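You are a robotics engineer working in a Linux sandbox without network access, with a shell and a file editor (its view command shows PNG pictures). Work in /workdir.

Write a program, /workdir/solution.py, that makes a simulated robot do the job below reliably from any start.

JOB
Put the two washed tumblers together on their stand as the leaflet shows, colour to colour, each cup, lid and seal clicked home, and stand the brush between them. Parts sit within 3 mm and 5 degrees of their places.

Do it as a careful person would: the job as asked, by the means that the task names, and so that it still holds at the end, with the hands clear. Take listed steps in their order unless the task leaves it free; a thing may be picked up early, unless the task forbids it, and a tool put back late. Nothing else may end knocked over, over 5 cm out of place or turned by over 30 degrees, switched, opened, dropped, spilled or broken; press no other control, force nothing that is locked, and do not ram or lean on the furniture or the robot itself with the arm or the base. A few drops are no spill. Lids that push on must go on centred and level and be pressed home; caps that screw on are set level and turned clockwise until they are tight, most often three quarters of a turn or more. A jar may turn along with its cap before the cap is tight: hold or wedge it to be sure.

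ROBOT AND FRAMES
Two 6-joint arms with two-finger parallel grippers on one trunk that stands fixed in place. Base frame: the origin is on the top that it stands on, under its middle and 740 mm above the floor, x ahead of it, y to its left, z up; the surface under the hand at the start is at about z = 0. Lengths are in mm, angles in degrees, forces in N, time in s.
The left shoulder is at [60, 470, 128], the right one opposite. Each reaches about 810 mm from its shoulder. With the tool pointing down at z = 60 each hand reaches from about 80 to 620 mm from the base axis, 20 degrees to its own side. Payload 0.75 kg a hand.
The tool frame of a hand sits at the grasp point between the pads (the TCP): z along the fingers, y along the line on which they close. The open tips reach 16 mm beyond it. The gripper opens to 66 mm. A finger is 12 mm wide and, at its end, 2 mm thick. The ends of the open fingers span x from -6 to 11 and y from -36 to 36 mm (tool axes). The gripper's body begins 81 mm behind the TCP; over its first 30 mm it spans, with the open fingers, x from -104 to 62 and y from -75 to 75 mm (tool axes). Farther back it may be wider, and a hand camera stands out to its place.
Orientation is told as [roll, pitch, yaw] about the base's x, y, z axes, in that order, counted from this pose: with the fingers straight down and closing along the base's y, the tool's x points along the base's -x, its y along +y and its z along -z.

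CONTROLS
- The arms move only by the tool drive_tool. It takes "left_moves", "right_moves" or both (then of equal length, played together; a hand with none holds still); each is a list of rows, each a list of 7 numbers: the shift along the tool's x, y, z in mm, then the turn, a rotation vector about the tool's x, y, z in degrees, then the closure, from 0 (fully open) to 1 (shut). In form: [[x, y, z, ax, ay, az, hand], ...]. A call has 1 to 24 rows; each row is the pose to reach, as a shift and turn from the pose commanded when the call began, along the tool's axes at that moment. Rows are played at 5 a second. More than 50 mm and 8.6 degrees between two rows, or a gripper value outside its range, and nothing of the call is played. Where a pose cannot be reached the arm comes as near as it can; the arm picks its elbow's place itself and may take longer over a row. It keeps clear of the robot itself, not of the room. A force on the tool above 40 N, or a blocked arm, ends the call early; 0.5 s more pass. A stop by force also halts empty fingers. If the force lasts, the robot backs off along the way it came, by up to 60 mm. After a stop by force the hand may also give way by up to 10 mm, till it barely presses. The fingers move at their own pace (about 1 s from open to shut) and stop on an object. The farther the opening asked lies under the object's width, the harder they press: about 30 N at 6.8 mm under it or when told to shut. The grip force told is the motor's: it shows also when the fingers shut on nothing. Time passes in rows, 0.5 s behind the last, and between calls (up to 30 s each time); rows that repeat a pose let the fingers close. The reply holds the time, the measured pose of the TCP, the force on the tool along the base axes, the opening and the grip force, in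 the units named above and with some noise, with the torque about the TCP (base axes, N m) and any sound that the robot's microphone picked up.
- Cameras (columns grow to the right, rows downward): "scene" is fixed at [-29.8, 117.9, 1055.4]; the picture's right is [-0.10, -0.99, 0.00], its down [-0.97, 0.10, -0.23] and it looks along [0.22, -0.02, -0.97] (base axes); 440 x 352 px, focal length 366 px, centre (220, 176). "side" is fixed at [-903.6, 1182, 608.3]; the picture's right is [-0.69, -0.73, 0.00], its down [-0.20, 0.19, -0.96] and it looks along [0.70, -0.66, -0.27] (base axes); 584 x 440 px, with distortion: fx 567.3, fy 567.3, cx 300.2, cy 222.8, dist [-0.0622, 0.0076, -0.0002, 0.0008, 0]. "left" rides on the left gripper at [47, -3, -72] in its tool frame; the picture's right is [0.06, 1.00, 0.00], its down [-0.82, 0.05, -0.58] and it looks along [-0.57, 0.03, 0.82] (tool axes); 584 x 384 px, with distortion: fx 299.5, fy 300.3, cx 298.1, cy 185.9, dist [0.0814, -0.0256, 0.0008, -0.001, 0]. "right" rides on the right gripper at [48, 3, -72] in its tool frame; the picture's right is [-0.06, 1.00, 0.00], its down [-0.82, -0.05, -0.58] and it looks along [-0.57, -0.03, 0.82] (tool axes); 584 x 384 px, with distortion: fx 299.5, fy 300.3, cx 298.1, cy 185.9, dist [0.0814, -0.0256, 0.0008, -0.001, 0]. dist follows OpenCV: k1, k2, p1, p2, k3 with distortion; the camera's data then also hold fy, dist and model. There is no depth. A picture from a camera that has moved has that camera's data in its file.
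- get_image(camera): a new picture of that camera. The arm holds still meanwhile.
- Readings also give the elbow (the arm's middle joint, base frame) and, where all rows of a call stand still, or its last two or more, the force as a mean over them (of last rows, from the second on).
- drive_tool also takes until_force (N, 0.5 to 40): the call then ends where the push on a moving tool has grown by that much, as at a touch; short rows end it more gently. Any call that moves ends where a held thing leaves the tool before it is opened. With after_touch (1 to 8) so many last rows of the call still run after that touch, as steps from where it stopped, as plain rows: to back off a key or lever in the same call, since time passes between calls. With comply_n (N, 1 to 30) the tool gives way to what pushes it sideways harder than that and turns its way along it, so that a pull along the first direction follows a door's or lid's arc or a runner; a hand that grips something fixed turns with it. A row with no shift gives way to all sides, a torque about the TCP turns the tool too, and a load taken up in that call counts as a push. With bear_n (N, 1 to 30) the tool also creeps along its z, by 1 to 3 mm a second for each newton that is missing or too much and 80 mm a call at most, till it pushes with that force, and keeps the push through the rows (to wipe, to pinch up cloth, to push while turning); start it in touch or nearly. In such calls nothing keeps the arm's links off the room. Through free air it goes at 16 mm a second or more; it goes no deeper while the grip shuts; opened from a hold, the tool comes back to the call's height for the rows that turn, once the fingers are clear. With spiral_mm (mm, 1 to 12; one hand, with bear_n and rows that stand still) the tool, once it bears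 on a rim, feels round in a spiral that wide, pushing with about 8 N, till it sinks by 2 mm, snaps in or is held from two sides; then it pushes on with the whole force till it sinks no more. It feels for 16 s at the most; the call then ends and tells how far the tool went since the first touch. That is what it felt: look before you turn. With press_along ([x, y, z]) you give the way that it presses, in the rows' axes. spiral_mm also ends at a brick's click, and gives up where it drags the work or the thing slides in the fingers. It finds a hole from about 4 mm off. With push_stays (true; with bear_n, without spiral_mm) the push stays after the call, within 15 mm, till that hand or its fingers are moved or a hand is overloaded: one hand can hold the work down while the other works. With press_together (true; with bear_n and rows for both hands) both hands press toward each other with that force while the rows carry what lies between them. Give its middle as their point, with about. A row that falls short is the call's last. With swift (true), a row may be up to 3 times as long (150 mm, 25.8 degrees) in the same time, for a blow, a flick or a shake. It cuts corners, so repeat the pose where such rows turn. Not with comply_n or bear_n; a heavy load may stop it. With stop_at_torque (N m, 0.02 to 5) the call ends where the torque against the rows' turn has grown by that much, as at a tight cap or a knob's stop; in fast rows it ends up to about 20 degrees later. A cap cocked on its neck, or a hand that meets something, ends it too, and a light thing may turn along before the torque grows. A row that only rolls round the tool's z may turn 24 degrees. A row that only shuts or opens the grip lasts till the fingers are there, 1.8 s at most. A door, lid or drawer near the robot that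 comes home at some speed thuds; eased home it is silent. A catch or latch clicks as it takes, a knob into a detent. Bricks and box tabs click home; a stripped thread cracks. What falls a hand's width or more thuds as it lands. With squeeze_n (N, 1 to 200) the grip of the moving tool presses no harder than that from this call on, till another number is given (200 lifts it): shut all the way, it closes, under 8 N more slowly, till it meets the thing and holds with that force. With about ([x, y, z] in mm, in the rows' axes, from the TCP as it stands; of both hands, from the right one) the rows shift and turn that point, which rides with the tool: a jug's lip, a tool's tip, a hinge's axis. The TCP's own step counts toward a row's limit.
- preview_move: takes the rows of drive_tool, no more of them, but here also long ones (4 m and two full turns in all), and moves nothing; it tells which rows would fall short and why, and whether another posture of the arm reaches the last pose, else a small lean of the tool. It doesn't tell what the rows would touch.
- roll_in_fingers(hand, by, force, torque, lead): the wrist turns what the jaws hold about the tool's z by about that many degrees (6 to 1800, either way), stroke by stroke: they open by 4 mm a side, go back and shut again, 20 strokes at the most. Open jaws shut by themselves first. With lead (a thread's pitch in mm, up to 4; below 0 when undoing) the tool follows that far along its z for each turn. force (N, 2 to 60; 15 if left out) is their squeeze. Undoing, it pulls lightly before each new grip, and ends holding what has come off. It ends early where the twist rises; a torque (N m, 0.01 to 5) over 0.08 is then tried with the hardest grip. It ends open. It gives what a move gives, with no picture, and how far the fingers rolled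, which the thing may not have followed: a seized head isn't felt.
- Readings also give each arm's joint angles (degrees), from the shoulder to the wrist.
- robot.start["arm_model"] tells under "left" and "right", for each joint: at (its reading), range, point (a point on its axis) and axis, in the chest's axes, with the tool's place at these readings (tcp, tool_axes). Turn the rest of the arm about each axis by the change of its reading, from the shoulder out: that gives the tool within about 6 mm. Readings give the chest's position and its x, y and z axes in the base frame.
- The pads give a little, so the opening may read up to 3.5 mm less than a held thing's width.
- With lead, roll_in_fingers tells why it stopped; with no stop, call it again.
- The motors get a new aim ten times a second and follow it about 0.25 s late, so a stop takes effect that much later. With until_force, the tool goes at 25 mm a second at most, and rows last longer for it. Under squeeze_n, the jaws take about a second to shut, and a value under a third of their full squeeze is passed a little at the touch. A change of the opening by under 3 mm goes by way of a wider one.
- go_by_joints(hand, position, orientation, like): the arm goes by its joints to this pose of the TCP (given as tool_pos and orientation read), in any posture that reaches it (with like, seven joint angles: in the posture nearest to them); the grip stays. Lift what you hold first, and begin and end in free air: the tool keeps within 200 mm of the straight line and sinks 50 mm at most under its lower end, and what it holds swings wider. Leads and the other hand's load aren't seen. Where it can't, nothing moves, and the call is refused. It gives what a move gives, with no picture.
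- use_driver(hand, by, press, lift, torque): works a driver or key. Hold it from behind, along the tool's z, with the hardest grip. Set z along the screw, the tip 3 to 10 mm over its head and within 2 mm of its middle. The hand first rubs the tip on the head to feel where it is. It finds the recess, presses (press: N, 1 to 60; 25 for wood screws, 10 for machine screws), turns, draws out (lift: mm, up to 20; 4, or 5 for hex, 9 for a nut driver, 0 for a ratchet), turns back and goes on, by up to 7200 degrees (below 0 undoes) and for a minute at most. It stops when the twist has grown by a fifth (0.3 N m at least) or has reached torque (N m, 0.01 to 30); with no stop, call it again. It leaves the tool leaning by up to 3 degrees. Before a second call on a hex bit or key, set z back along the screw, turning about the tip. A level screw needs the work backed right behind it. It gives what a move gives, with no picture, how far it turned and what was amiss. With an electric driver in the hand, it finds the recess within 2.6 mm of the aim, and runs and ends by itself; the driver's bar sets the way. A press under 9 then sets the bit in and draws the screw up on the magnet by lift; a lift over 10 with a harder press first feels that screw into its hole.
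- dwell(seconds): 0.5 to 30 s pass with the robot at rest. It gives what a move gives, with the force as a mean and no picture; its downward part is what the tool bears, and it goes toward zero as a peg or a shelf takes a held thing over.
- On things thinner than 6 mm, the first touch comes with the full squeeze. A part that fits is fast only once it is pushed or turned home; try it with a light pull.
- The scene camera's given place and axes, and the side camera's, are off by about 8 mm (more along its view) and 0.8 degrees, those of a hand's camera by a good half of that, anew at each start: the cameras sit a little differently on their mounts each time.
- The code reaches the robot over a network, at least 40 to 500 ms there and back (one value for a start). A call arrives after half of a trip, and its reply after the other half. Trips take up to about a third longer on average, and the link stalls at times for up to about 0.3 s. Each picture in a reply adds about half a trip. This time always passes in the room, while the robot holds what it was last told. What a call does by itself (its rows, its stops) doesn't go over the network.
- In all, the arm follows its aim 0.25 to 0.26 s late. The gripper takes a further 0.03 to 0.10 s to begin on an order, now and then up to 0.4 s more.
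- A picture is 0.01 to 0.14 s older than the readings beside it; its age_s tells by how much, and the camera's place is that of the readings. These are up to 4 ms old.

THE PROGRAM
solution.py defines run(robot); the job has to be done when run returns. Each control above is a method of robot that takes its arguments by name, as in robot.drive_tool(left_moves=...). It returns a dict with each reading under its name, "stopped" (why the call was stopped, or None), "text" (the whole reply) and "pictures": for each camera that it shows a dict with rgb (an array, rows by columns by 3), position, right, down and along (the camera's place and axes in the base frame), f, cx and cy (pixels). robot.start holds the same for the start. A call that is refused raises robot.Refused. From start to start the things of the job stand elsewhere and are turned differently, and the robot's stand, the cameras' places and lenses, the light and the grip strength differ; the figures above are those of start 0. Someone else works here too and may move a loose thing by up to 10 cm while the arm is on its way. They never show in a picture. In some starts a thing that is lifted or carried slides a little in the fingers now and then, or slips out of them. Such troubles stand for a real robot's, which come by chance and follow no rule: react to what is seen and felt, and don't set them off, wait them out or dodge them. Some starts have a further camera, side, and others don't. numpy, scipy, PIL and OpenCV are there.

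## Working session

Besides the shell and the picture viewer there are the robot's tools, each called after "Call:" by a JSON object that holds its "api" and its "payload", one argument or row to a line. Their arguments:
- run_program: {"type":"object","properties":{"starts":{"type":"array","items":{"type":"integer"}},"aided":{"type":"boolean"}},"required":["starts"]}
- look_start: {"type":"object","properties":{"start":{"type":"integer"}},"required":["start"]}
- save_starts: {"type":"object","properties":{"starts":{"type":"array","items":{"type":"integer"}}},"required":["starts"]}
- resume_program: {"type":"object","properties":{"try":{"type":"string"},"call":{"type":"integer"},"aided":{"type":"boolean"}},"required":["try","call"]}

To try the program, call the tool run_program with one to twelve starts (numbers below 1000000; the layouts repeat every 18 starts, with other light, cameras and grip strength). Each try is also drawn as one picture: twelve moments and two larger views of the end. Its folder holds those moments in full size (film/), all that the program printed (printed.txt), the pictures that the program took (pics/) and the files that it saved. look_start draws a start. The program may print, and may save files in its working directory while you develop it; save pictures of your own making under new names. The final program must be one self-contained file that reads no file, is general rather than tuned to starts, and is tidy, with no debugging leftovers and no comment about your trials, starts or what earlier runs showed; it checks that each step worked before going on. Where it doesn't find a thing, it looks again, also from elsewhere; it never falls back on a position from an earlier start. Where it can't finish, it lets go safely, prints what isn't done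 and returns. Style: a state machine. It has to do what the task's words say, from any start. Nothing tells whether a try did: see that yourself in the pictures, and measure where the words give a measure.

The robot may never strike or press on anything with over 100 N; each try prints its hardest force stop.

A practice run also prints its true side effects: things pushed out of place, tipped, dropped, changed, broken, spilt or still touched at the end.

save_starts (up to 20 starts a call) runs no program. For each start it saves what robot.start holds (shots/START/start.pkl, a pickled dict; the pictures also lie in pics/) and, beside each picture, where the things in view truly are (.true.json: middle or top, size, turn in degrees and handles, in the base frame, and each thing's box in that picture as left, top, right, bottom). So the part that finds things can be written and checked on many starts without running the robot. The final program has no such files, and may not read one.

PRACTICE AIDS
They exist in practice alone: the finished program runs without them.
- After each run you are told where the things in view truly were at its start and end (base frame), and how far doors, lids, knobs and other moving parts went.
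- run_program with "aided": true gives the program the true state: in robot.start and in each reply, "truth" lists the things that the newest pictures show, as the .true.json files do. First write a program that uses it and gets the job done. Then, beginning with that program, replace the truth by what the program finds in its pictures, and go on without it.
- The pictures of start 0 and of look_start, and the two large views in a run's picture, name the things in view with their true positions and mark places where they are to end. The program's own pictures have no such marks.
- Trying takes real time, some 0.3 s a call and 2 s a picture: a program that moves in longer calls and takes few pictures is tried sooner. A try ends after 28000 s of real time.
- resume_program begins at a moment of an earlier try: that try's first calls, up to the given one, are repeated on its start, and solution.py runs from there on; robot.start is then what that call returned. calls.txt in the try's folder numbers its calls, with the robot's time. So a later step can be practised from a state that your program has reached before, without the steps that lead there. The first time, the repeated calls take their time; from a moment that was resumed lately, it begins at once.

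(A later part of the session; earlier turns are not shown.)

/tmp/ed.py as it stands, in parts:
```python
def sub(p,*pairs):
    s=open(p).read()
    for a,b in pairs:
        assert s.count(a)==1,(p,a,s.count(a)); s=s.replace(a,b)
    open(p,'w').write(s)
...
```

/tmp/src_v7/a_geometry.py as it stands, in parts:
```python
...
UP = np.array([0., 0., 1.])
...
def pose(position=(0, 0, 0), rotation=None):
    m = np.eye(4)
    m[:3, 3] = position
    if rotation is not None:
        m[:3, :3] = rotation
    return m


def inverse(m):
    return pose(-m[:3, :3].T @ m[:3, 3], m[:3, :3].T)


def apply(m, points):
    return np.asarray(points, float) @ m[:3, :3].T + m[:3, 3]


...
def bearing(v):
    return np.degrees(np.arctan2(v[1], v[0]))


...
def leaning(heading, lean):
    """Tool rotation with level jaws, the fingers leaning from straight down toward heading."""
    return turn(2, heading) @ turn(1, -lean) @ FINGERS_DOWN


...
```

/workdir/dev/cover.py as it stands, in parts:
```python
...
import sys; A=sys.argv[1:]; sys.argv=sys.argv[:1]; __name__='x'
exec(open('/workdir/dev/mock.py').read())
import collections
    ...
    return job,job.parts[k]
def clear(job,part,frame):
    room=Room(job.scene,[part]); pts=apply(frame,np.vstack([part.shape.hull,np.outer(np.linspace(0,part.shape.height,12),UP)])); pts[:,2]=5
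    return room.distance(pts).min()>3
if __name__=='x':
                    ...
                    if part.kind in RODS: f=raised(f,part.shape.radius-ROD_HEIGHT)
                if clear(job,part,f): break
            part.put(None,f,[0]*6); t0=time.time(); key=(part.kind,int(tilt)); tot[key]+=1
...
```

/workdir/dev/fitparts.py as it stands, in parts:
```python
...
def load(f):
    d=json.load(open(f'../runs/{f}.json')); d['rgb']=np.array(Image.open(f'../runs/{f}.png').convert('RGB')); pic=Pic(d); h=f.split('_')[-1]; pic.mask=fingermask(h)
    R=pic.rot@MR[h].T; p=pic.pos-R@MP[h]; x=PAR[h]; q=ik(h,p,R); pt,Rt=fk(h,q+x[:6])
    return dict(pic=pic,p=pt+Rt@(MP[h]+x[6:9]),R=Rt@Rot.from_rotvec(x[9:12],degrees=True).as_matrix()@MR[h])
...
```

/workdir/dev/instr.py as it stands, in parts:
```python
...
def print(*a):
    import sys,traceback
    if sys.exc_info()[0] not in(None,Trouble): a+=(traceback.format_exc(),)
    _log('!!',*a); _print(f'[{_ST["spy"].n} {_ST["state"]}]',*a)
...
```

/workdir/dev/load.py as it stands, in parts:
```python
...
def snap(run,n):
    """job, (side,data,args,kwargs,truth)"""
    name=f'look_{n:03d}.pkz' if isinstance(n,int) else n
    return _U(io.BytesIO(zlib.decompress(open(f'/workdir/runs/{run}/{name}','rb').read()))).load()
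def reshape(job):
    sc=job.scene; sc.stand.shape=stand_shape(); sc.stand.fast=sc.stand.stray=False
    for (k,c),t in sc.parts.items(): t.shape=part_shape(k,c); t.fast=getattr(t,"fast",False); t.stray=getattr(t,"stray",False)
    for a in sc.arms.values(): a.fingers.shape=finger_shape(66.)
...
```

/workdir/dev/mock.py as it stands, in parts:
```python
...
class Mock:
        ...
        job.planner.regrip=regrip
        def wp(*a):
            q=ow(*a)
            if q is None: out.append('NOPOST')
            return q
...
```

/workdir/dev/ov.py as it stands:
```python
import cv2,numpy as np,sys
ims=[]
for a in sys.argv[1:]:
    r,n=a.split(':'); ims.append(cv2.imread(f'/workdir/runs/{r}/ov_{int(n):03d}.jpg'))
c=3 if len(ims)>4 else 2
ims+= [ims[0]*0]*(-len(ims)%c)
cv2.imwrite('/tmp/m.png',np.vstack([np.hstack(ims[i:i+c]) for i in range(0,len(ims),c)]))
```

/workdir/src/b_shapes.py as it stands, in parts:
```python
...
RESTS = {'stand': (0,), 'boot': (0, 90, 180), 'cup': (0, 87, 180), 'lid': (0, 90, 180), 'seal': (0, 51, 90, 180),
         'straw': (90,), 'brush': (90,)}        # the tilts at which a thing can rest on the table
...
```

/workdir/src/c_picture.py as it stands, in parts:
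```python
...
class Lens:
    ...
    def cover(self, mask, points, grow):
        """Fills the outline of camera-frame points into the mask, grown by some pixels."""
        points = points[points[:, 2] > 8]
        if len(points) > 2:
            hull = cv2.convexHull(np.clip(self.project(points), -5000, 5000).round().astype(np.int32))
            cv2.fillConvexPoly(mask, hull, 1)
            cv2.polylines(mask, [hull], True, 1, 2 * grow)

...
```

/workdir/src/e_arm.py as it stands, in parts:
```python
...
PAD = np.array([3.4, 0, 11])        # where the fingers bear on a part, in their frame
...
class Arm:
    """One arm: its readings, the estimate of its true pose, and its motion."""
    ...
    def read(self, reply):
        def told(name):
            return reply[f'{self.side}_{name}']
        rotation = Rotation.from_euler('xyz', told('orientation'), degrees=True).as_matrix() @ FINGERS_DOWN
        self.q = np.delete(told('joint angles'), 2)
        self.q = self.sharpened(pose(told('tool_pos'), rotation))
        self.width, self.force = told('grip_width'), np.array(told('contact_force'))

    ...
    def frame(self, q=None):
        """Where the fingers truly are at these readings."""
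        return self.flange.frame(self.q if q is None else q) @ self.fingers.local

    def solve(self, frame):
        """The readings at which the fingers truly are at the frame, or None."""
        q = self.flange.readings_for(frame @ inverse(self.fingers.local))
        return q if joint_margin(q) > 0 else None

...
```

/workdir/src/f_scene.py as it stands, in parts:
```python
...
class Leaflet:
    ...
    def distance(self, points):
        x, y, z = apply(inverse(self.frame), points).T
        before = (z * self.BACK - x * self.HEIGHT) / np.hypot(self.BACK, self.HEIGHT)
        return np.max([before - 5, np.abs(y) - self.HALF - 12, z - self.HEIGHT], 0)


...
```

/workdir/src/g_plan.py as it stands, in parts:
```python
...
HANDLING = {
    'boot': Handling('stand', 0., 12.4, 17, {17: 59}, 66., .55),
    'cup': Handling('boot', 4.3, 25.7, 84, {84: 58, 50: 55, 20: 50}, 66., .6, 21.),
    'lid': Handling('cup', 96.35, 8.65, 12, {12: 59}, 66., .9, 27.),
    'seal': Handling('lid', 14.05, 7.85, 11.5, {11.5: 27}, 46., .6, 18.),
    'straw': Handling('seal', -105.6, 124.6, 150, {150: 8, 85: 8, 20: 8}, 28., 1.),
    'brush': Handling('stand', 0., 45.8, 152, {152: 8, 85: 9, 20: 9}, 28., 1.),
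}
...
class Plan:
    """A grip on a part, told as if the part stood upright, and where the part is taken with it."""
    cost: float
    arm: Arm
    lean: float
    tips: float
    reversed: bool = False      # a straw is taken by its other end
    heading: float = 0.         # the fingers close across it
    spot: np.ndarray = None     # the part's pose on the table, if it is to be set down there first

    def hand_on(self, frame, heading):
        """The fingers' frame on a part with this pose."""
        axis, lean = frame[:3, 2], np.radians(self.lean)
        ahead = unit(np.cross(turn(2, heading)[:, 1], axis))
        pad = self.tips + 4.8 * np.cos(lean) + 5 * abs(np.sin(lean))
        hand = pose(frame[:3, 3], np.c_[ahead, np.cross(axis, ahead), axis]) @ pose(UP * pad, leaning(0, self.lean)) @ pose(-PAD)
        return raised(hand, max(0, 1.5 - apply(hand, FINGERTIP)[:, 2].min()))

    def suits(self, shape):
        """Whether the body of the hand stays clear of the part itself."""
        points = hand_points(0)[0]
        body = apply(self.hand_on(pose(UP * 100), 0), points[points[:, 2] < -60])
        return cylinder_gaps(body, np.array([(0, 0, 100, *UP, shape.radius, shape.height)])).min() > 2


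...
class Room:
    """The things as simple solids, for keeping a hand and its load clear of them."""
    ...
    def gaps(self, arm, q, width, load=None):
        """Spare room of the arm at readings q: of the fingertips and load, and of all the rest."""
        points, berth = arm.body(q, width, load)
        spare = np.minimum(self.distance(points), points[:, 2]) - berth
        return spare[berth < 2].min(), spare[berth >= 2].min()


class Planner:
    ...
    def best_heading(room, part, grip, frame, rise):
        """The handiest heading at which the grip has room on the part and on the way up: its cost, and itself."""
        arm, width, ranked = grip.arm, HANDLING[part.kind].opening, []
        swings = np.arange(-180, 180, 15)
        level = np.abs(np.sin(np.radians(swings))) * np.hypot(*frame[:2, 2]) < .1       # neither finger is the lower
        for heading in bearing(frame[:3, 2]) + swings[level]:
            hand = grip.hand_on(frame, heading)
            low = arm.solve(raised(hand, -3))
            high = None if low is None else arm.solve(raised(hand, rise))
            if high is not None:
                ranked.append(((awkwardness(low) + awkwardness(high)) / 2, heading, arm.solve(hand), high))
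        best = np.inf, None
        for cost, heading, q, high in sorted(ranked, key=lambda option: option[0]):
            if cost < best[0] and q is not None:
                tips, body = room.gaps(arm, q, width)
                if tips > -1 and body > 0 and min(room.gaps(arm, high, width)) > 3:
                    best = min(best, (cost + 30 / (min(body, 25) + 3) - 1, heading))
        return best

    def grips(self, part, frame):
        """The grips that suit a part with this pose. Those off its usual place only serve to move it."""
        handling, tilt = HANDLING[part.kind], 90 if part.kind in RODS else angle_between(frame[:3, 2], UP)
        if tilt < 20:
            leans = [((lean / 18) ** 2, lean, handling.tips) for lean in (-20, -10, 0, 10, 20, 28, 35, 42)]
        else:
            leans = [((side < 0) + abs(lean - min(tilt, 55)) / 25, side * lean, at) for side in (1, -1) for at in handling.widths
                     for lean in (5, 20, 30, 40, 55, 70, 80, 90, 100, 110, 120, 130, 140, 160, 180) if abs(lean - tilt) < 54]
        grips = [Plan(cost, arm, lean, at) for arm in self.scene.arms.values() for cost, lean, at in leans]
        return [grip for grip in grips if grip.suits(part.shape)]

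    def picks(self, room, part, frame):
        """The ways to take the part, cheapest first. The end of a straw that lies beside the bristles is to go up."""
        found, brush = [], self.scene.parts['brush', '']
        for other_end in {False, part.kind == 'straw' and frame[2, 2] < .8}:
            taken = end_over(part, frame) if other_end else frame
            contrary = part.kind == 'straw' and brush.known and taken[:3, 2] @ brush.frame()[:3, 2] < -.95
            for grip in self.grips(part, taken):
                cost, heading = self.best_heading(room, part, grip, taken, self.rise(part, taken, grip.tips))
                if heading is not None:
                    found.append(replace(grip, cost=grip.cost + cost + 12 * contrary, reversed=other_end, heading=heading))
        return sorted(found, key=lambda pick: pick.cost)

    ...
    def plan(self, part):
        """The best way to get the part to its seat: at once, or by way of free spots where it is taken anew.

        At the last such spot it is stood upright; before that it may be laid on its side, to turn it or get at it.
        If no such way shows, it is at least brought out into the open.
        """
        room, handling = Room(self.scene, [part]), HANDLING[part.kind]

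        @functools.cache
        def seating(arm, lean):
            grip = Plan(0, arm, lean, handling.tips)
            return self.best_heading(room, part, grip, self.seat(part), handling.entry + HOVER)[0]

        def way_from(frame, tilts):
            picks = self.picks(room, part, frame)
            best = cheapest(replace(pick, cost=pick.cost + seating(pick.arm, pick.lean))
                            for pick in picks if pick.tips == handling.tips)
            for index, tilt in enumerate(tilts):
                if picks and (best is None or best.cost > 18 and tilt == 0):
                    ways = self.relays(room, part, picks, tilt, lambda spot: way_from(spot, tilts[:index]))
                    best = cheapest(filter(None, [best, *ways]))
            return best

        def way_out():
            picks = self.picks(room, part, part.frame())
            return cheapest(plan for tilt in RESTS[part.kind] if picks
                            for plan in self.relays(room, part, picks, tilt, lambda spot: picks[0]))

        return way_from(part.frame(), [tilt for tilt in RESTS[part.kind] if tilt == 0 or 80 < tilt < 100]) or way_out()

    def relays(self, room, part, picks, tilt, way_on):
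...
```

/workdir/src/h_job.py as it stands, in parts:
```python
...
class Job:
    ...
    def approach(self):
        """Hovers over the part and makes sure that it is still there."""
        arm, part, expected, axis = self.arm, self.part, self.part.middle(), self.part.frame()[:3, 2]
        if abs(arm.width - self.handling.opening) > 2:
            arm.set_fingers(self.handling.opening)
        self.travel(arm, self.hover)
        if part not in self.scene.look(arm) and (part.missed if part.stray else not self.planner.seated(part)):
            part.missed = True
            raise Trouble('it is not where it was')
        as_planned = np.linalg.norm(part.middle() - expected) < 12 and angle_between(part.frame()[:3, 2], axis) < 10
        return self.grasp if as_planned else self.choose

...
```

```bash
cd /workdir; export OMP_NUM_THREADS=1; python3 - <<'EOF'
s=open('dev/mock.py').read()
s=s.replace("""        def wp(*a):
            q=ow(*a)
            if q is None: out.append('NOPOST')""","""        def wp(*a,**k):
            q=ow(*a,**k)
            if q[1] is None: out.append('NOPOST')""")
open('dev/mock.py','w').write(s)
s=open('dev/cover.py').read()
s=s.replace("if clear(job,part,f): break","if clear(job,part,f) and (not os.environ.get('NEAR') or not clear(job,part,f,float(os.environ['NEAR']))): break").replace("def clear(job,part,frame):","def clear(job,part,frame,gap=0):").replace("return room.distance(pts).min()>3","return room.distance(pts).min()>gap")
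open('dev/cover.py','w').write(s)
EOF
(timeout 550 python3 dev/cover.py dropped straw,brush 4 0 1 2 3 4 5 6 7 8 9 10 11 12 13 14 15 16 17 > /tmp/c1.txt 2>&1 &
timeout 550 python3 dev/cover.py any boot,cup,lid,seal 1 0 1 2 3 4 5 6 7 8 9 10 11 12 13 14 15 16 17 > /tmp/c2.txt 2>&1; wait); cat /tmp/c1.txt /tmp/c2.txt
```

```text
FAIL 2 8 1 teal straw tilt 90 at [ 288. -134.    4.] yaw -77 hop 0
FAIL 6 8 2 teal straw tilt 90 at [ 386. -237.    4.] yaw 148 hop 0
FAIL 12 9 3 orange straw tilt 90 at [ 383. -135.    4.] yaw 14 hop 0
FAIL 17 9 0 orange straw tilt 90 at [326. -83.   4.] yaw 159 hop 0
{('straw', 90): '4/144', ('brush', 90): '0/72'}
slow 2 0 0 24
slow 2 1 0 18
slow 6 1 0 23
slow 7 1 0 30
slow 11 4 0 18
FAIL 11 4 0 teal lid tilt 180 at [239. 103.  11.] yaw 129 hop 3
FAIL 12 1 0 orange boot tilt 180 at [302.   6.  15.] yaw 1 hop 0
FAIL 12 5 0 orange lid tilt 180 at [425. -51.  11.] yaw 117 hop 0
slow 14 0 0 16
slow 15 0 0 23
slow 16 0 0 17
slow 17 1 0 26
{('boot', 90): '0/15', ('cup', 87): '0/15', ('lid', 90): '0/15', ('seal', 51): '0/13', ('seal', 180): '0/8', ('cup', 180): '0/12', ('lid', 180): '2/8', ('boot', 180): '1/11', ('cup', 0): '0/9', ('seal', 90): '0/7', ('boot', 0): '0/10', ('lid', 0): '0/13', ('seal', 0): '0/8'}
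```

```bash
cd /workdir; export OMP_NUM_THREADS=1; cat > /tmp/p1.py <<'EOF'
exec(open('/workdir/dev/load.py').read())
for run,n,name in (('026_start48',110,'teal straw'),('026_start59',108,'orange straw')):
    job,(side,data,_,_,truth)=snap(run,n); reshape(job); sc,pl=job.scene,job.planner; t=[x for x in sc.things if x.name==name][0]
    f=t.frame(); print(run,'ends',np.round(apply(f,[[0,0,0],[0,0,170]])),'in stand',np.round(apply(inverse(sc.stand.frame())@f,[[0,0,0],[0,0,170]])),'leaflet',np.round(sc.leaflet.frame[:3,3]))
    room=Room(sc,[t])
    for arm in sc.arms.values():
      for at in (8,20,50,85,120,150,162):
        row=''
        for lean in (30,45,60,75,90,105,120,135,150):
            best='  --- '
            for side in (1,-1):
              for sw in (0,180):
                g=Plan(0,arm,side*lean,at); h=g.hand_on(f,bearing(f[:3,2])+sw); q=arm.solve(h)
                if q is not None and h[2,2]<0:
                    a,b=room.gaps(arm,q,18); s=f'{a:3.0f}/{b:<3.0f}'
                    if best=='  --- ' or min(a,b)>bb: best,bb=s,min(a,b)
            row+=best.ljust(8)
        print(arm.side[0],str(at).ljust(4),row)
EOF
python3 /tmp/p1.py;  python3 dev/ov.py 026_start48:104 026_start48:105 026_start59:102 026_start59:103
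```

```text
026_start48 ends [[ 416. -137.   15.]
 [ 246. -141.   15.]] in stand [[112. -66.  15.]
 [-57. -60.  15.]] leaflet [ 478. -156.    0.]
l 8      ---     ---     ---     ---     ---     ---     ---     ---     ---   
l 20     ---     ---     ---     ---     ---     ---     ---     ---     ---   
l 50     ---     ---     ---     ---     ---     ---     ---     ---     ---   
l 85     ---     ---     ---     ---     ---     ---     ---     ---     ---   
l 120    ---     ---     ---     ---     ---     ---     ---     ---     ---   
l 150    ---     ---     ---     ---     ---     ---     ---     ---     ---   
l 162    ---     ---     ---     ---     ---     ---     ---     ---     ---   
r 8     -0/-25   3/-33   5/-32   7/-30   7/-15   7/-3    7/-18   ---     ---   
r 20    -0/-25   1/-26   6/-32   6/-31   6/-27   6/-10   5/-7    3/-63   ---   
r 50    -0/-29   3/-24   4/-17   5/-28   5/-30   5/-27   5/-16   3/-35   ---   
r 85    -0/-30   3/-31   4/-28   4/-13   4/-28   4/-31   4/-33   3/-27  -0/-52 
r 120   -0/-23   3/-30   3/-28   3/-28   3/-16   3/-20   3/-33   3/-33  -0/-33 
r 150   -0/-11   1/-18   2/-27   2/-30   2/-28   2/-21   2/-20   2/-32  -0/-35 
r 162   -0/-5    1/-12   2/-20   2/-28   2/-28   2/-26   2/-16   2/-29  -0/-35 
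026_start59 ends [[ 462. -250.    5.]
 [ 486.  -81.    6.]] in stand [[ 109. -137.    5.]
 [ 134.   31.    6.]] leaflet [493. -64.   0.]
l 8      ---     ---     ---     ---     ---     ---     ---     ---     ---   
l 20     ---     ---     ---     ---     ---     ---     ---     ---     ---   
l 50     ---     ---     ---     ---     ---     ---     ---     ---     ---   
l 85     ---     ---     ---     ---     ---     ---     ---     ---     ---   
l 120    ---     ---     ---     ---     ---     ---     ---     ---     ---   
l 150    ---     ---     ---     ---     ---     ---     ---     ---     ---   
l 162    ---     ---     ---     ---     ---     ---     ---     ---     ---   
r 8      ---     2/-48   2/-40   2/-34   2/-28   2/-23   2/-20   2/-6    2/-12 
r 20     ---     2/-50   2/-42   2/-35   2/-30   2/-25   2/-23   2/-12   2/-12 
r 50     ---     ---     2/-46   2/-39   2/-34   2/-29   2/-28   1/-28   1/-25 
r 85     ---     ---    -1/-51  -1/-44   0/-38   2/-34   2/-34   1/-38   1/-40 
r 120    ---     ---     ---    -5/-48  -4/-43  -3/-38  -3/-38  -3/-42  -4/-48 
r 150    ---     ---     ---     ---    -8/-47  -7/-42  -7/-42  -7/-46  -8/-52 
r 162    ---     ---     ---     ---   -10/-48  -9/-44  -8/-44  -9/-48 -10/-54 
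```

View /tmp/m.png

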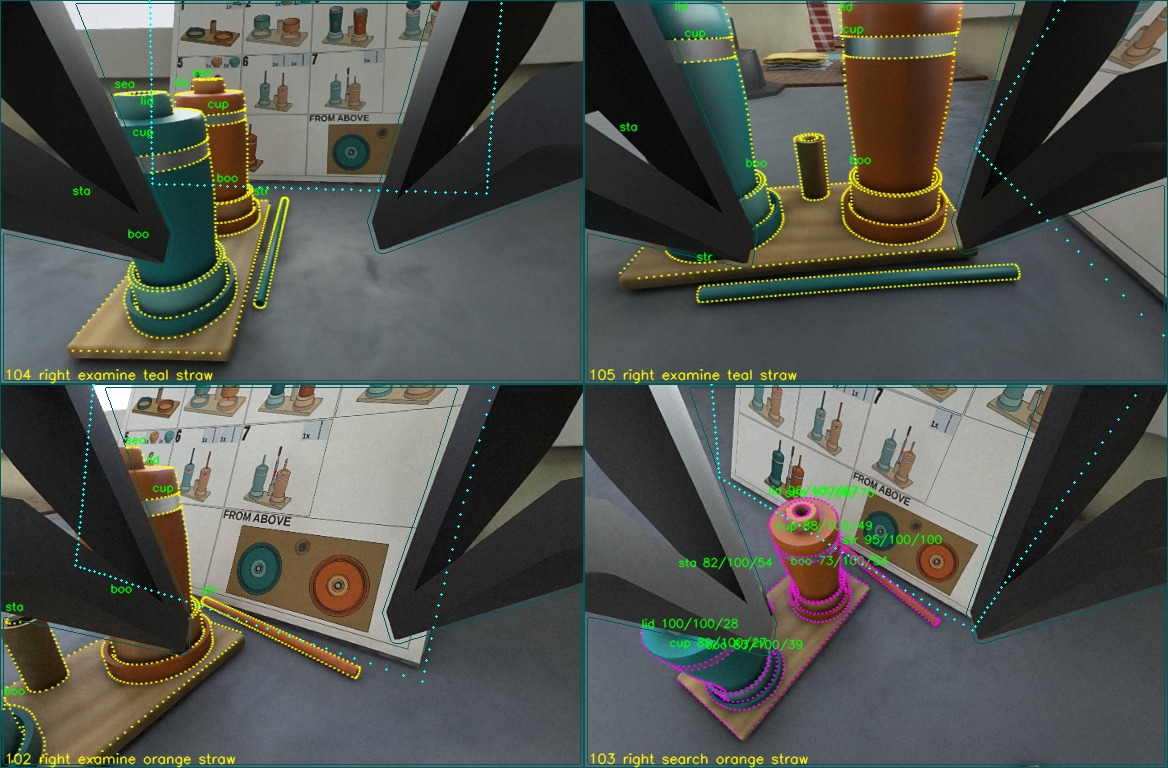

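```bash
cd /workdir; export OMP_NUM_THREADS=1; grep -n "opening" src/*.py; cat > /tmp/e.py <<'EOF'
exec(open('dev/ed.py').read())
G='src/g_plan.py'
sub(G,
("{150: 8, 85: 8, 20: 8}","dict.fromkeys((150, 158, 120, 85, 50, 20, 3), 8)"),
("{152: 8, 85: 9, 20: 9}","dict.fromkeys((152, 162, 102, 78, 50, 20, 3), 8.5)"),
("""    spot: np.ndarray = None     # the part's pose on the table, if it is to be set down there first
""","""    spot: np.ndarray = None     # the part's pose on the table, if it is to be set down there first
    roll: float = 0.            # about a lying part's axis, away from what is beside it
    tight: bool = False         # the fingers open no more than they must

    def opening(self, part):
        handling = HANDLING[part.kind]
        return min(handling.opening, handling.widths[self.tips] + 9 if self.tight else Arm.OPEN)
"""),
("""@ pose(UP * pad, leaning(0, self.lean)) @ pose(-PAD)
""","""@ pose(UP * pad, leaning(self.roll, self.lean)) @ pose(-PAD)
"""),
("arm, width, ranked = grip.arm, HANDLING[part.kind].opening, []","arm, width, ranked = grip.arm, grip.opening(part), []"),
("""    def grips(self, part, frame):
""","""    def grips(self, part, frame, tight):
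"""),
("""        grips = [Plan(cost, arm, lean, at) for arm in self.scene.arms.values() for cost, lean, at in leans]
""","""        rolls = (0, -12, 12, -22, 22, -35, 35) if tight and tilt % 180 > 20 else (0,)
        grips = [Plan(cost + (roll / 8) ** 2, arm, lean, at, roll=roll, tight=tight)
                 for arm in self.scene.arms.values() for cost, lean, at in leans for roll in rolls]
"""),
("def picks(self, room, part, frame):","def picks(self, room, part, frame, tight=False):"),
("for grip in self.grips(part, taken):","for grip in self.grips(part, taken, tight):"),
("""            picks = self.picks(room, part, frame)
            best""","""            picks = self.picks(room, part, frame, tight)
            best"""),
("def way_from(frame, tilts):","def way_from(frame, tilts, tight=False):"),
("""        def way_out():
            picks = self.picks(room, part, part.frame())
""","""        def way_out():
            picks = self.picks(room, part, part.frame(), True)
"""),
("""        return way_from(part.frame(), [tilt for tilt in RESTS[part.kind] if tilt == 0 or 80 < tilt < 100]) or way_out()
""","""        tilts = [tilt for tilt in RESTS[part.kind] if tilt == 0 or 80 < tilt < 100]
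        return way_from(part.frame(), tilts) or way_from(part.frame(), tilts, True) or way_out()
"""))
s=open('src/h_job.py').read().replace('self.handling.opening','self.plan.opening(self.part)'); open('src/h_job.py','w').write(s)
EOF
NEAR=10 timeout 280 python3 dev/cover.py dropped straw,brush 2 0 1 2 3 4 5 6 7 8 9 10 11 12 13 14 15 16 17 | tail -1;  python3 /tmp/e.py; NEAR=10 timeout 280 python3 dev/cover.py dropped straw,brush 2 0 1 2 3 4 5 6 7 8 9 10 11 12 13 14 15 16 17
```

```text
src/g_plan.py:13:    opening: float
src/g_plan.py:162:        arm, width, ranked = grip.arm, HANDLING[part.kind].opening, []
src/h_job.py:333:        if abs(arm.width - self.handling.opening) > 2:
src/h_job.py:334:            arm.set_fingers(self.handling.opening)
src/h_job.py:348:            arm.set_fingers(self.handling.opening)
src/h_job.py:360:        arm.set_fingers(self.handling.opening)
src/h_job.py:451:        arm.set_fingers(self.handling.opening)
src/h_job.py:492:            arm.set_fingers(self.handling.opening)
{('straw', 90): '6/72', ('brush', 90): '0/36'}
FAIL 10 9 0 orange straw tilt 90 at [ 424. -145.    4.] yaw -86 hop 0
{('straw', 90): '1/72', ('brush', 90): '0/36'}
```

```bash
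cd /workdir && cp -r src /tmp/src_v8 && wc -l src/*.py dev/*.py && cat dev/build.sh && cat dev/instr.py dev/stress.py
```

```text
   137 src/a_geometry.py
   200 src/b_shapes.py
   114 src/c_picture.py
   298 src/d_estimate.py
   214 src/e_arm.py
   455 src/f_scene.py
   352 src/g_plan.py
   535 src/h_job.py
    19 dev/an1.py
    24 dev/chroma.py
    22 dev/col.py
    38 dev/cover.py
    12 dev/dbg_route.py
    19 dev/drops.py
    16 dev/e1.py
    25 dev/e2.py
    21 dev/e3.py
    15 dev/e4.py
    29 dev/e5.py
    19 dev/e6.py
     7 dev/ed.py
    14 dev/ends.py
    24 dev/errfit.py
    17 dev/exam.py
    41 dev/fitfing.py
    45 dev/fitparts.py
    70 dev/fitstand.py
    28 dev/fric.py
    37 dev/hunt.py
   115 dev/instr.py
    27 dev/kin.py
    38 dev/lib0.py
    67 dev/lib1.py
    61 dev/load.py
    64 dev/mock.py
    19 dev/mont.py
    20 dev/moves.py
     7 dev/ov.py
     4 dev/ovs.py
    15 dev/plot.py
    10 dev/regcmp.py
    13 dev/regress.py
    19 dev/replay.py
    12 dev/slides.py
    10 dev/sounds.py
    32 dev/stiff.py
    33 dev/strays.py
    34 dev/stress.py
    47 dev/survey.py
     9 dev/t_start.py
    72 dev/vis0.py
    76 dev/x1.py
    13 dev/xbase.py
  3664 total
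#!/bin/bash
# build.sh [dev [stress]]
cd /workdir; cat src/*.py > solution.py; if [ "$1" = dev ]; then cat dev/instr.py >> solution.py; fi; if [ -n "$2" ]; then cat dev/$2.py >> solution.py; fi; python3 -m py_compile solution.py && wc -l solution.py


# ======== dev instrumentation ========
import pickle,time,io,os,zlib
np.set_printoptions(precision=2,suppress=True,linewidth=200)
TRUTH={'stand':'tumbler stand','leaflet':'leaflet','brush':'straw brush'}
for _c in COLOURS:
    for _k,_n in dict(boot='silicone boot',cup='tumbler',lid='tumbler lid',seal='straw seal',straw='straw').items(): TRUTH[f'{_c} {_k}']=f'{_c} {_n}'
_NS=globals()
class _P(pickle.Pickler):
    def persistent_id(s,o):
        if isinstance(o,type) and _NS.get(o.__name__) is o and o.__module__==_NS['__name__']: return ('cls',o.__name__)
        if isinstance(o,_Spy): return ('robot',)
class _Spy:
    def __init__(s,robot): s._r=robot; s.start=robot.start; s.Refused=robot.Refused; s.n=0; s.clock=0; s.truth={}; s.log=[]; s.note(robot.start)
    def note(s,r):
        s.clock=r.get('clock',s.clock)
        if 'truth' in r:
            t=r['truth']; s.truth={x['name']:x for x in (t['things'] if isinstance(t,dict) else t)}
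    def __getattr__(s,k):
        f=getattr(s._r,k)
        def g(**kw):
            s.n+=1; r=f(**kw); s.note(r); s.log.append((s.n,k,kw,{a:b for a,b in r.items() if a!='pictures'}))
            if k!='get_image':
                side='left' if 'left_moves' in kw or kw.get('hand')=='left' else 'right'; job=s.job; ex=''
                if job.part and TRUTH[job.part.name] in s.truth:
                    t=s.truth[TRUTH[job.part.name]]; ex=f"true {[int(v) for v in t['centre']]} t{t['tilt']}"
                    if job.arm and job.arm.held and job.arm.side==side and _ST['state'] in('aim','insert','release'):
                        ex+=f' rel {_rel(job,s)}'
                if _ST['state'] in LOUD or r['stopped'] or r.get('heard'):
                    _log(f'      #{s.n} t{s.clock:.0f} {side[0]} z{r[side+"_tool_pos"][2]:.1f} F{r[side+"_contact_force"]} w{r[side+"_grip_width"]} {ex} {r["stopped"] or ""} {str(r.get("heard","")).upper()}')
            elif r.get('heard'): _log('      HEARD in picture',r['heard'])
            return r
        return g
_ST={'n':0,'state':''}
_F=open('log.txt','w')
_print=print
def _log(*a): _print(*a,file=_F,flush=True)
def print(*a):
    import sys,traceback
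    if sys.exc_info()[0] not in(None,Trouble): a+=(traceback.format_exc(),)
    _log('!!',*a); _print(f'[{_ST["spy"].n} {_ST["state"]}]',*a)
def _bottom(t,h):
    return np.array(t['centre'])
def _rel(job,spy):
    """true middle of the part relative to its true place"""
    p=job.part; sup=job.planner.support(p); a,b=spy.truth.get(TRUTH[p.name]),spy.truth.get(TRUTH[sup.name])
    if not(a and b): return ''
    if sup.kind=='stand': at=np.array(b['centre'])*[1,1,0]+turn(2,b['yaw'])@(RING_AT[p.colour] if p.colour else TUBE_AT)
    else: at=np.array(b['centre'])+UP*(HANDLING[p.kind].seat-sup.shape.height/2)
    return np.round(np.array(a['centre'])-UP*p.shape.height/2-at).astype(int).tolist()
def _snap(job,name,extra=None):
    b=io.BytesIO(); _P(b).dump((job,extra)); open(name,'wb').write(zlib.compress(b.getvalue(),1))
def overlay(scene,arm,data,fits,scale=1,label=''):
    im=cv2.resize(data['rgb'][::-1,::-1,::-1],None,fx=scale,fy=scale,interpolation=cv2.INTER_CUBIC).copy(); view=scene.view(arm); W=arm.lens.size-1
    cs,_=cv2.findContours(view.mask[::-1,::-1].copy(),cv2.RETR_LIST,cv2.CHAIN_APPROX_SIMPLE); cv2.drawContours(im,[(c*scale).astype(np.int32) for c in cs],-1,(90,90,0),1)
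    for t in scene.things:
        if not t.known: continue
        pts,_,_,sh=view.edges(t,t.frame())
        if not len(pts): continue
        u=(W-arm.lens.project(apply(inverse(view.camera)@t.frame(),pts))+.5)*scale-.5; f=fits.get(t); col=(255,0,255) if f else (0,0,255) if t.missed else (0,255,255)
        for p in u: cv2.circle(im,tuple(np.round(p*16).astype(int).tolist()),8,col,-1,cv2.LINE_AA,4)
        cv2.putText(im,t.kind[:3]+(f' {f.edge*100:.0f}/{f.paint*100:.0f}/{f.shown*100:.0f}' if f else ''),tuple(np.clip(u.min(0)-[0,3],[0,10],None).astype(int).tolist()),0,.38,(0,255,0),1,cv2.LINE_AA)
    if scene.leaflet.frame is not None:
        f=apply(inverse(view.camera),scene.leaflet.face()[[0,1,3,2]])
        for a,b in zip(f,np.roll(f,1,0)):
            P=np.linspace(a,b,40); P=P[P[:,2]>30]
            for p in (W-arm.lens.project(P))*scale: cv2.circle(im,tuple(np.clip(p,-99,9999).astype(int).tolist()),1,(255,255,0),-1)
    cv2.putText(im,label,(4,im.shape[0]-5),0,.45,(0,255,255),1,cv2.LINE_AA)
    return im
def _short(t): return t.colour[:1]+t.kind[:3]
def run(robot):
    spy=_ST['spy']=_Spy(robot); job=spy.job=Job(spy); st=_ST; t00=time.process_time(); first=dict(spy.truth)
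    shoot,study,survey=Scene.shoot,Scene.study,Scene.survey
    def myshoot(scene,arm,data=None):
        shot=shoot(scene,arm,data); st['n']+=1; shot.n=st['n']
        _snap(job,f'look_{shot.n:03d}.pkz',(arm.side,shot.data,(),{},spy.truth)); return shot
    def mystudy(scene,shot,*a):
        t0=time.process_time(); fits=study(scene,shot,*a); dt=time.process_time()-t0; n=shot.n; arm=shot.arm
        cv2.imwrite(f'ov_{n:03d}.jpg',overlay(scene,arm,shot.data,fits,1,f'{n} {arm.side} {st["state"]} {job.part.name if job.part else ""}'),[1,92])
        out=[]
        for t in scene.things:
            if t in fits or (t.known and t.missed):
                e=np.round(t.middle()-spy.truth[TRUTH[t.name]]['centre']).astype(int).tolist() if TRUTH[t.name] in spy.truth else ''
                out.append(f'{_short(t)}:'+(f'{fits[t].score*100:.0f}' if t in fits else 'MISS')+str(e).replace(' ',''))
        if out or st['state']!='survey': _log(f'    look {n} {arm.side} {dt:.1f}s',' '.join(out))
        return fits
    Scene.shoot,Scene.study=myshoot,mystudy
    examine=Scene.examine
    def myexamine(scene,t,shots):
        t0=time.process_time(); ok=examine(scene,t,shots); tr=spy.truth.get(TRUTH[t.name]); st_=spy.truth.get('tumbler stand')
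        for shot in shots:
            scene.recall(shot); cv2.imwrite(f'ov_{shot.n:03d}.jpg',overlay(scene,shot.arm,shot.data,{},1,f'{shot.n} {shot.arm.side} examine {t.name}'),[1,92])
        e=tr and st_ and f"err {np.round(t.middle()-tr['centre']-(scene.stand.middle()-st_['centre'])*[1,1,0])} true z{tr['centre'][2]} t{tr['tilt']}"
        _log(f'    EXAMINED {[s.n for s in shots]} {t.name} {ok} {time.process_time()-t0:.0f}s at {np.round(t.middle())} tilt {angle_between(t.frame()[:3,2],UP):.0f} {e}'); return ok
    Scene.examine=myexamine
    def wrap(name):
        f=getattr(Job,name)
        def g(s):
            st['state']=name; ex=''
            if name=='approach': ex=f'{s.arm.side} lean {s.plan.lean} tips {s.plan.tips} cost {s.plan.cost:.0f} spot {None if s.plan.spot is None else s.plan.spot[:2,3]}'
            if name in('release','insert') and s.arm.held:
                fr=s.arm.frame()@s.part.local; ex=f"est {fr[:3,3]-s.destination()[0][:3,3]} axis {np.degrees(fr[:2,2])} true {_rel(s,spy)}"
            if name in('lift','tighten'): ex=f"pad off {apply(s.arm.frame(),PAD)-apply(s.pick_frames()[0],PAD)}"
            if name=='choose' and s.part and s.planner.seated(s.part): ex=f'true {_rel(s,spy)} home {s.part in s.home} doubted {[p.name for p in s.doubted]}'
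            _log(f'  [{spy.n} t{spy.clock:.0f}] {name} {s.part.name if s.part else ""} {ex}')
            return f(s)
        g.__name__=name; setattr(Job,name,g)
    for name in STATES:
        if hasattr(Job,name): wrap(name)
    try: job.run()
    finally:
        pickle.dump(spy.log,open('log.pkl','wb')); _snap(job,'end.pkz'); print('cpu',round(time.process_time()-t00),'clock',spy.clock,'looks',st['n'])
STATES='survey choose search examine prepare approach grasp tighten straighten lift carry aim insert release check recover withdraw let_go inspect finish'.split()
LOUD=('insert','grasp','release','tighten','aim','lift','straighten')

# ======== dev stress: deliberate drops and leaning rods ========
_carry,_release,_plain_run=Job.carry,Job.release,run
_S={'dropped':set(),'tilted':set()}
def _stress_carry(s):
    rng=_S['rng']; part=s.part
    if part not in _S['dropped']:
        _S['dropped'].add(part)
        if rng.random()<.1 and part.kind!='straw':
            _carry(s); off=turn(2,rng.uniform(0,360))@[rng.uniform(4,22),0,0]+UP*rng.uniform(0,25)
            s.arm.glide(pose(off)@s.arm.frame()); _log('  DEVDROP',part.name,'over seat',np.round(off))
            s.arm.set_fingers(Arm.OPEN); raise Trouble('dev drop')
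        if rng.random()<.25:
            arm=s.arm; here=part.middle(); seat=s.planner.seat(part)[:3,3]
            for _ in range(30):
                at=here+(seat-here)*rng.uniform(0,1)+rng.normal(size=3)*15; at[2]=rng.uniform(130,200)+70*(part.kind in RODS)
                lean=rng.choice([0,20,45,70]) if part.kind not in RODS else rng.uniform(0,60)
                f=pose(at,leaning(bearing(at-SHOULDER[arm.side]),lean)); q=arm.solve(f)
                if q is not None and s.planner.route(arm,q): break
            s.travel(arm,f); _log('  DEVDROP',part.name,np.round(at),'lean',round(lean),'tilt',round(angle_between((arm.frame()@part.local)[:3,2],UP)))
            arm.set_fingers(Arm.OPEN); raise Trouble('dev drop')
    return _carry(s)
_stress_carry.__name__='carry'
def _stress_release(s):
    part=s.part
    if part.kind in RODS and s.plan.spot is None and part not in _S['tilted'] and _S['rng'].random()<.3:
        _S['tilted'].add(part); foot=(s.arm.frame()@part.local)[:3,3]; pivot=foot+UP*(120 if part.kind=='straw' else 22)
        axis=turn(2,_S['rng'].uniform(0,360))[:,0]; _log('  DEVTILT')
        s.arm.glide(pose(pivot+UP)@step_pose(np.r_[0,0,0,axis*4.5])@pose(-pivot)@s.arm.frame())
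    return _release(s)
_stress_release.__name__='release'
Job.carry,Job.release=_stress_carry,_stress_release
def run(robot):
    _S['rng']=np.random.default_rng(int(abs(sum(robot.start['right_tool_pos'])*1000))); _plain_run(robot)
```

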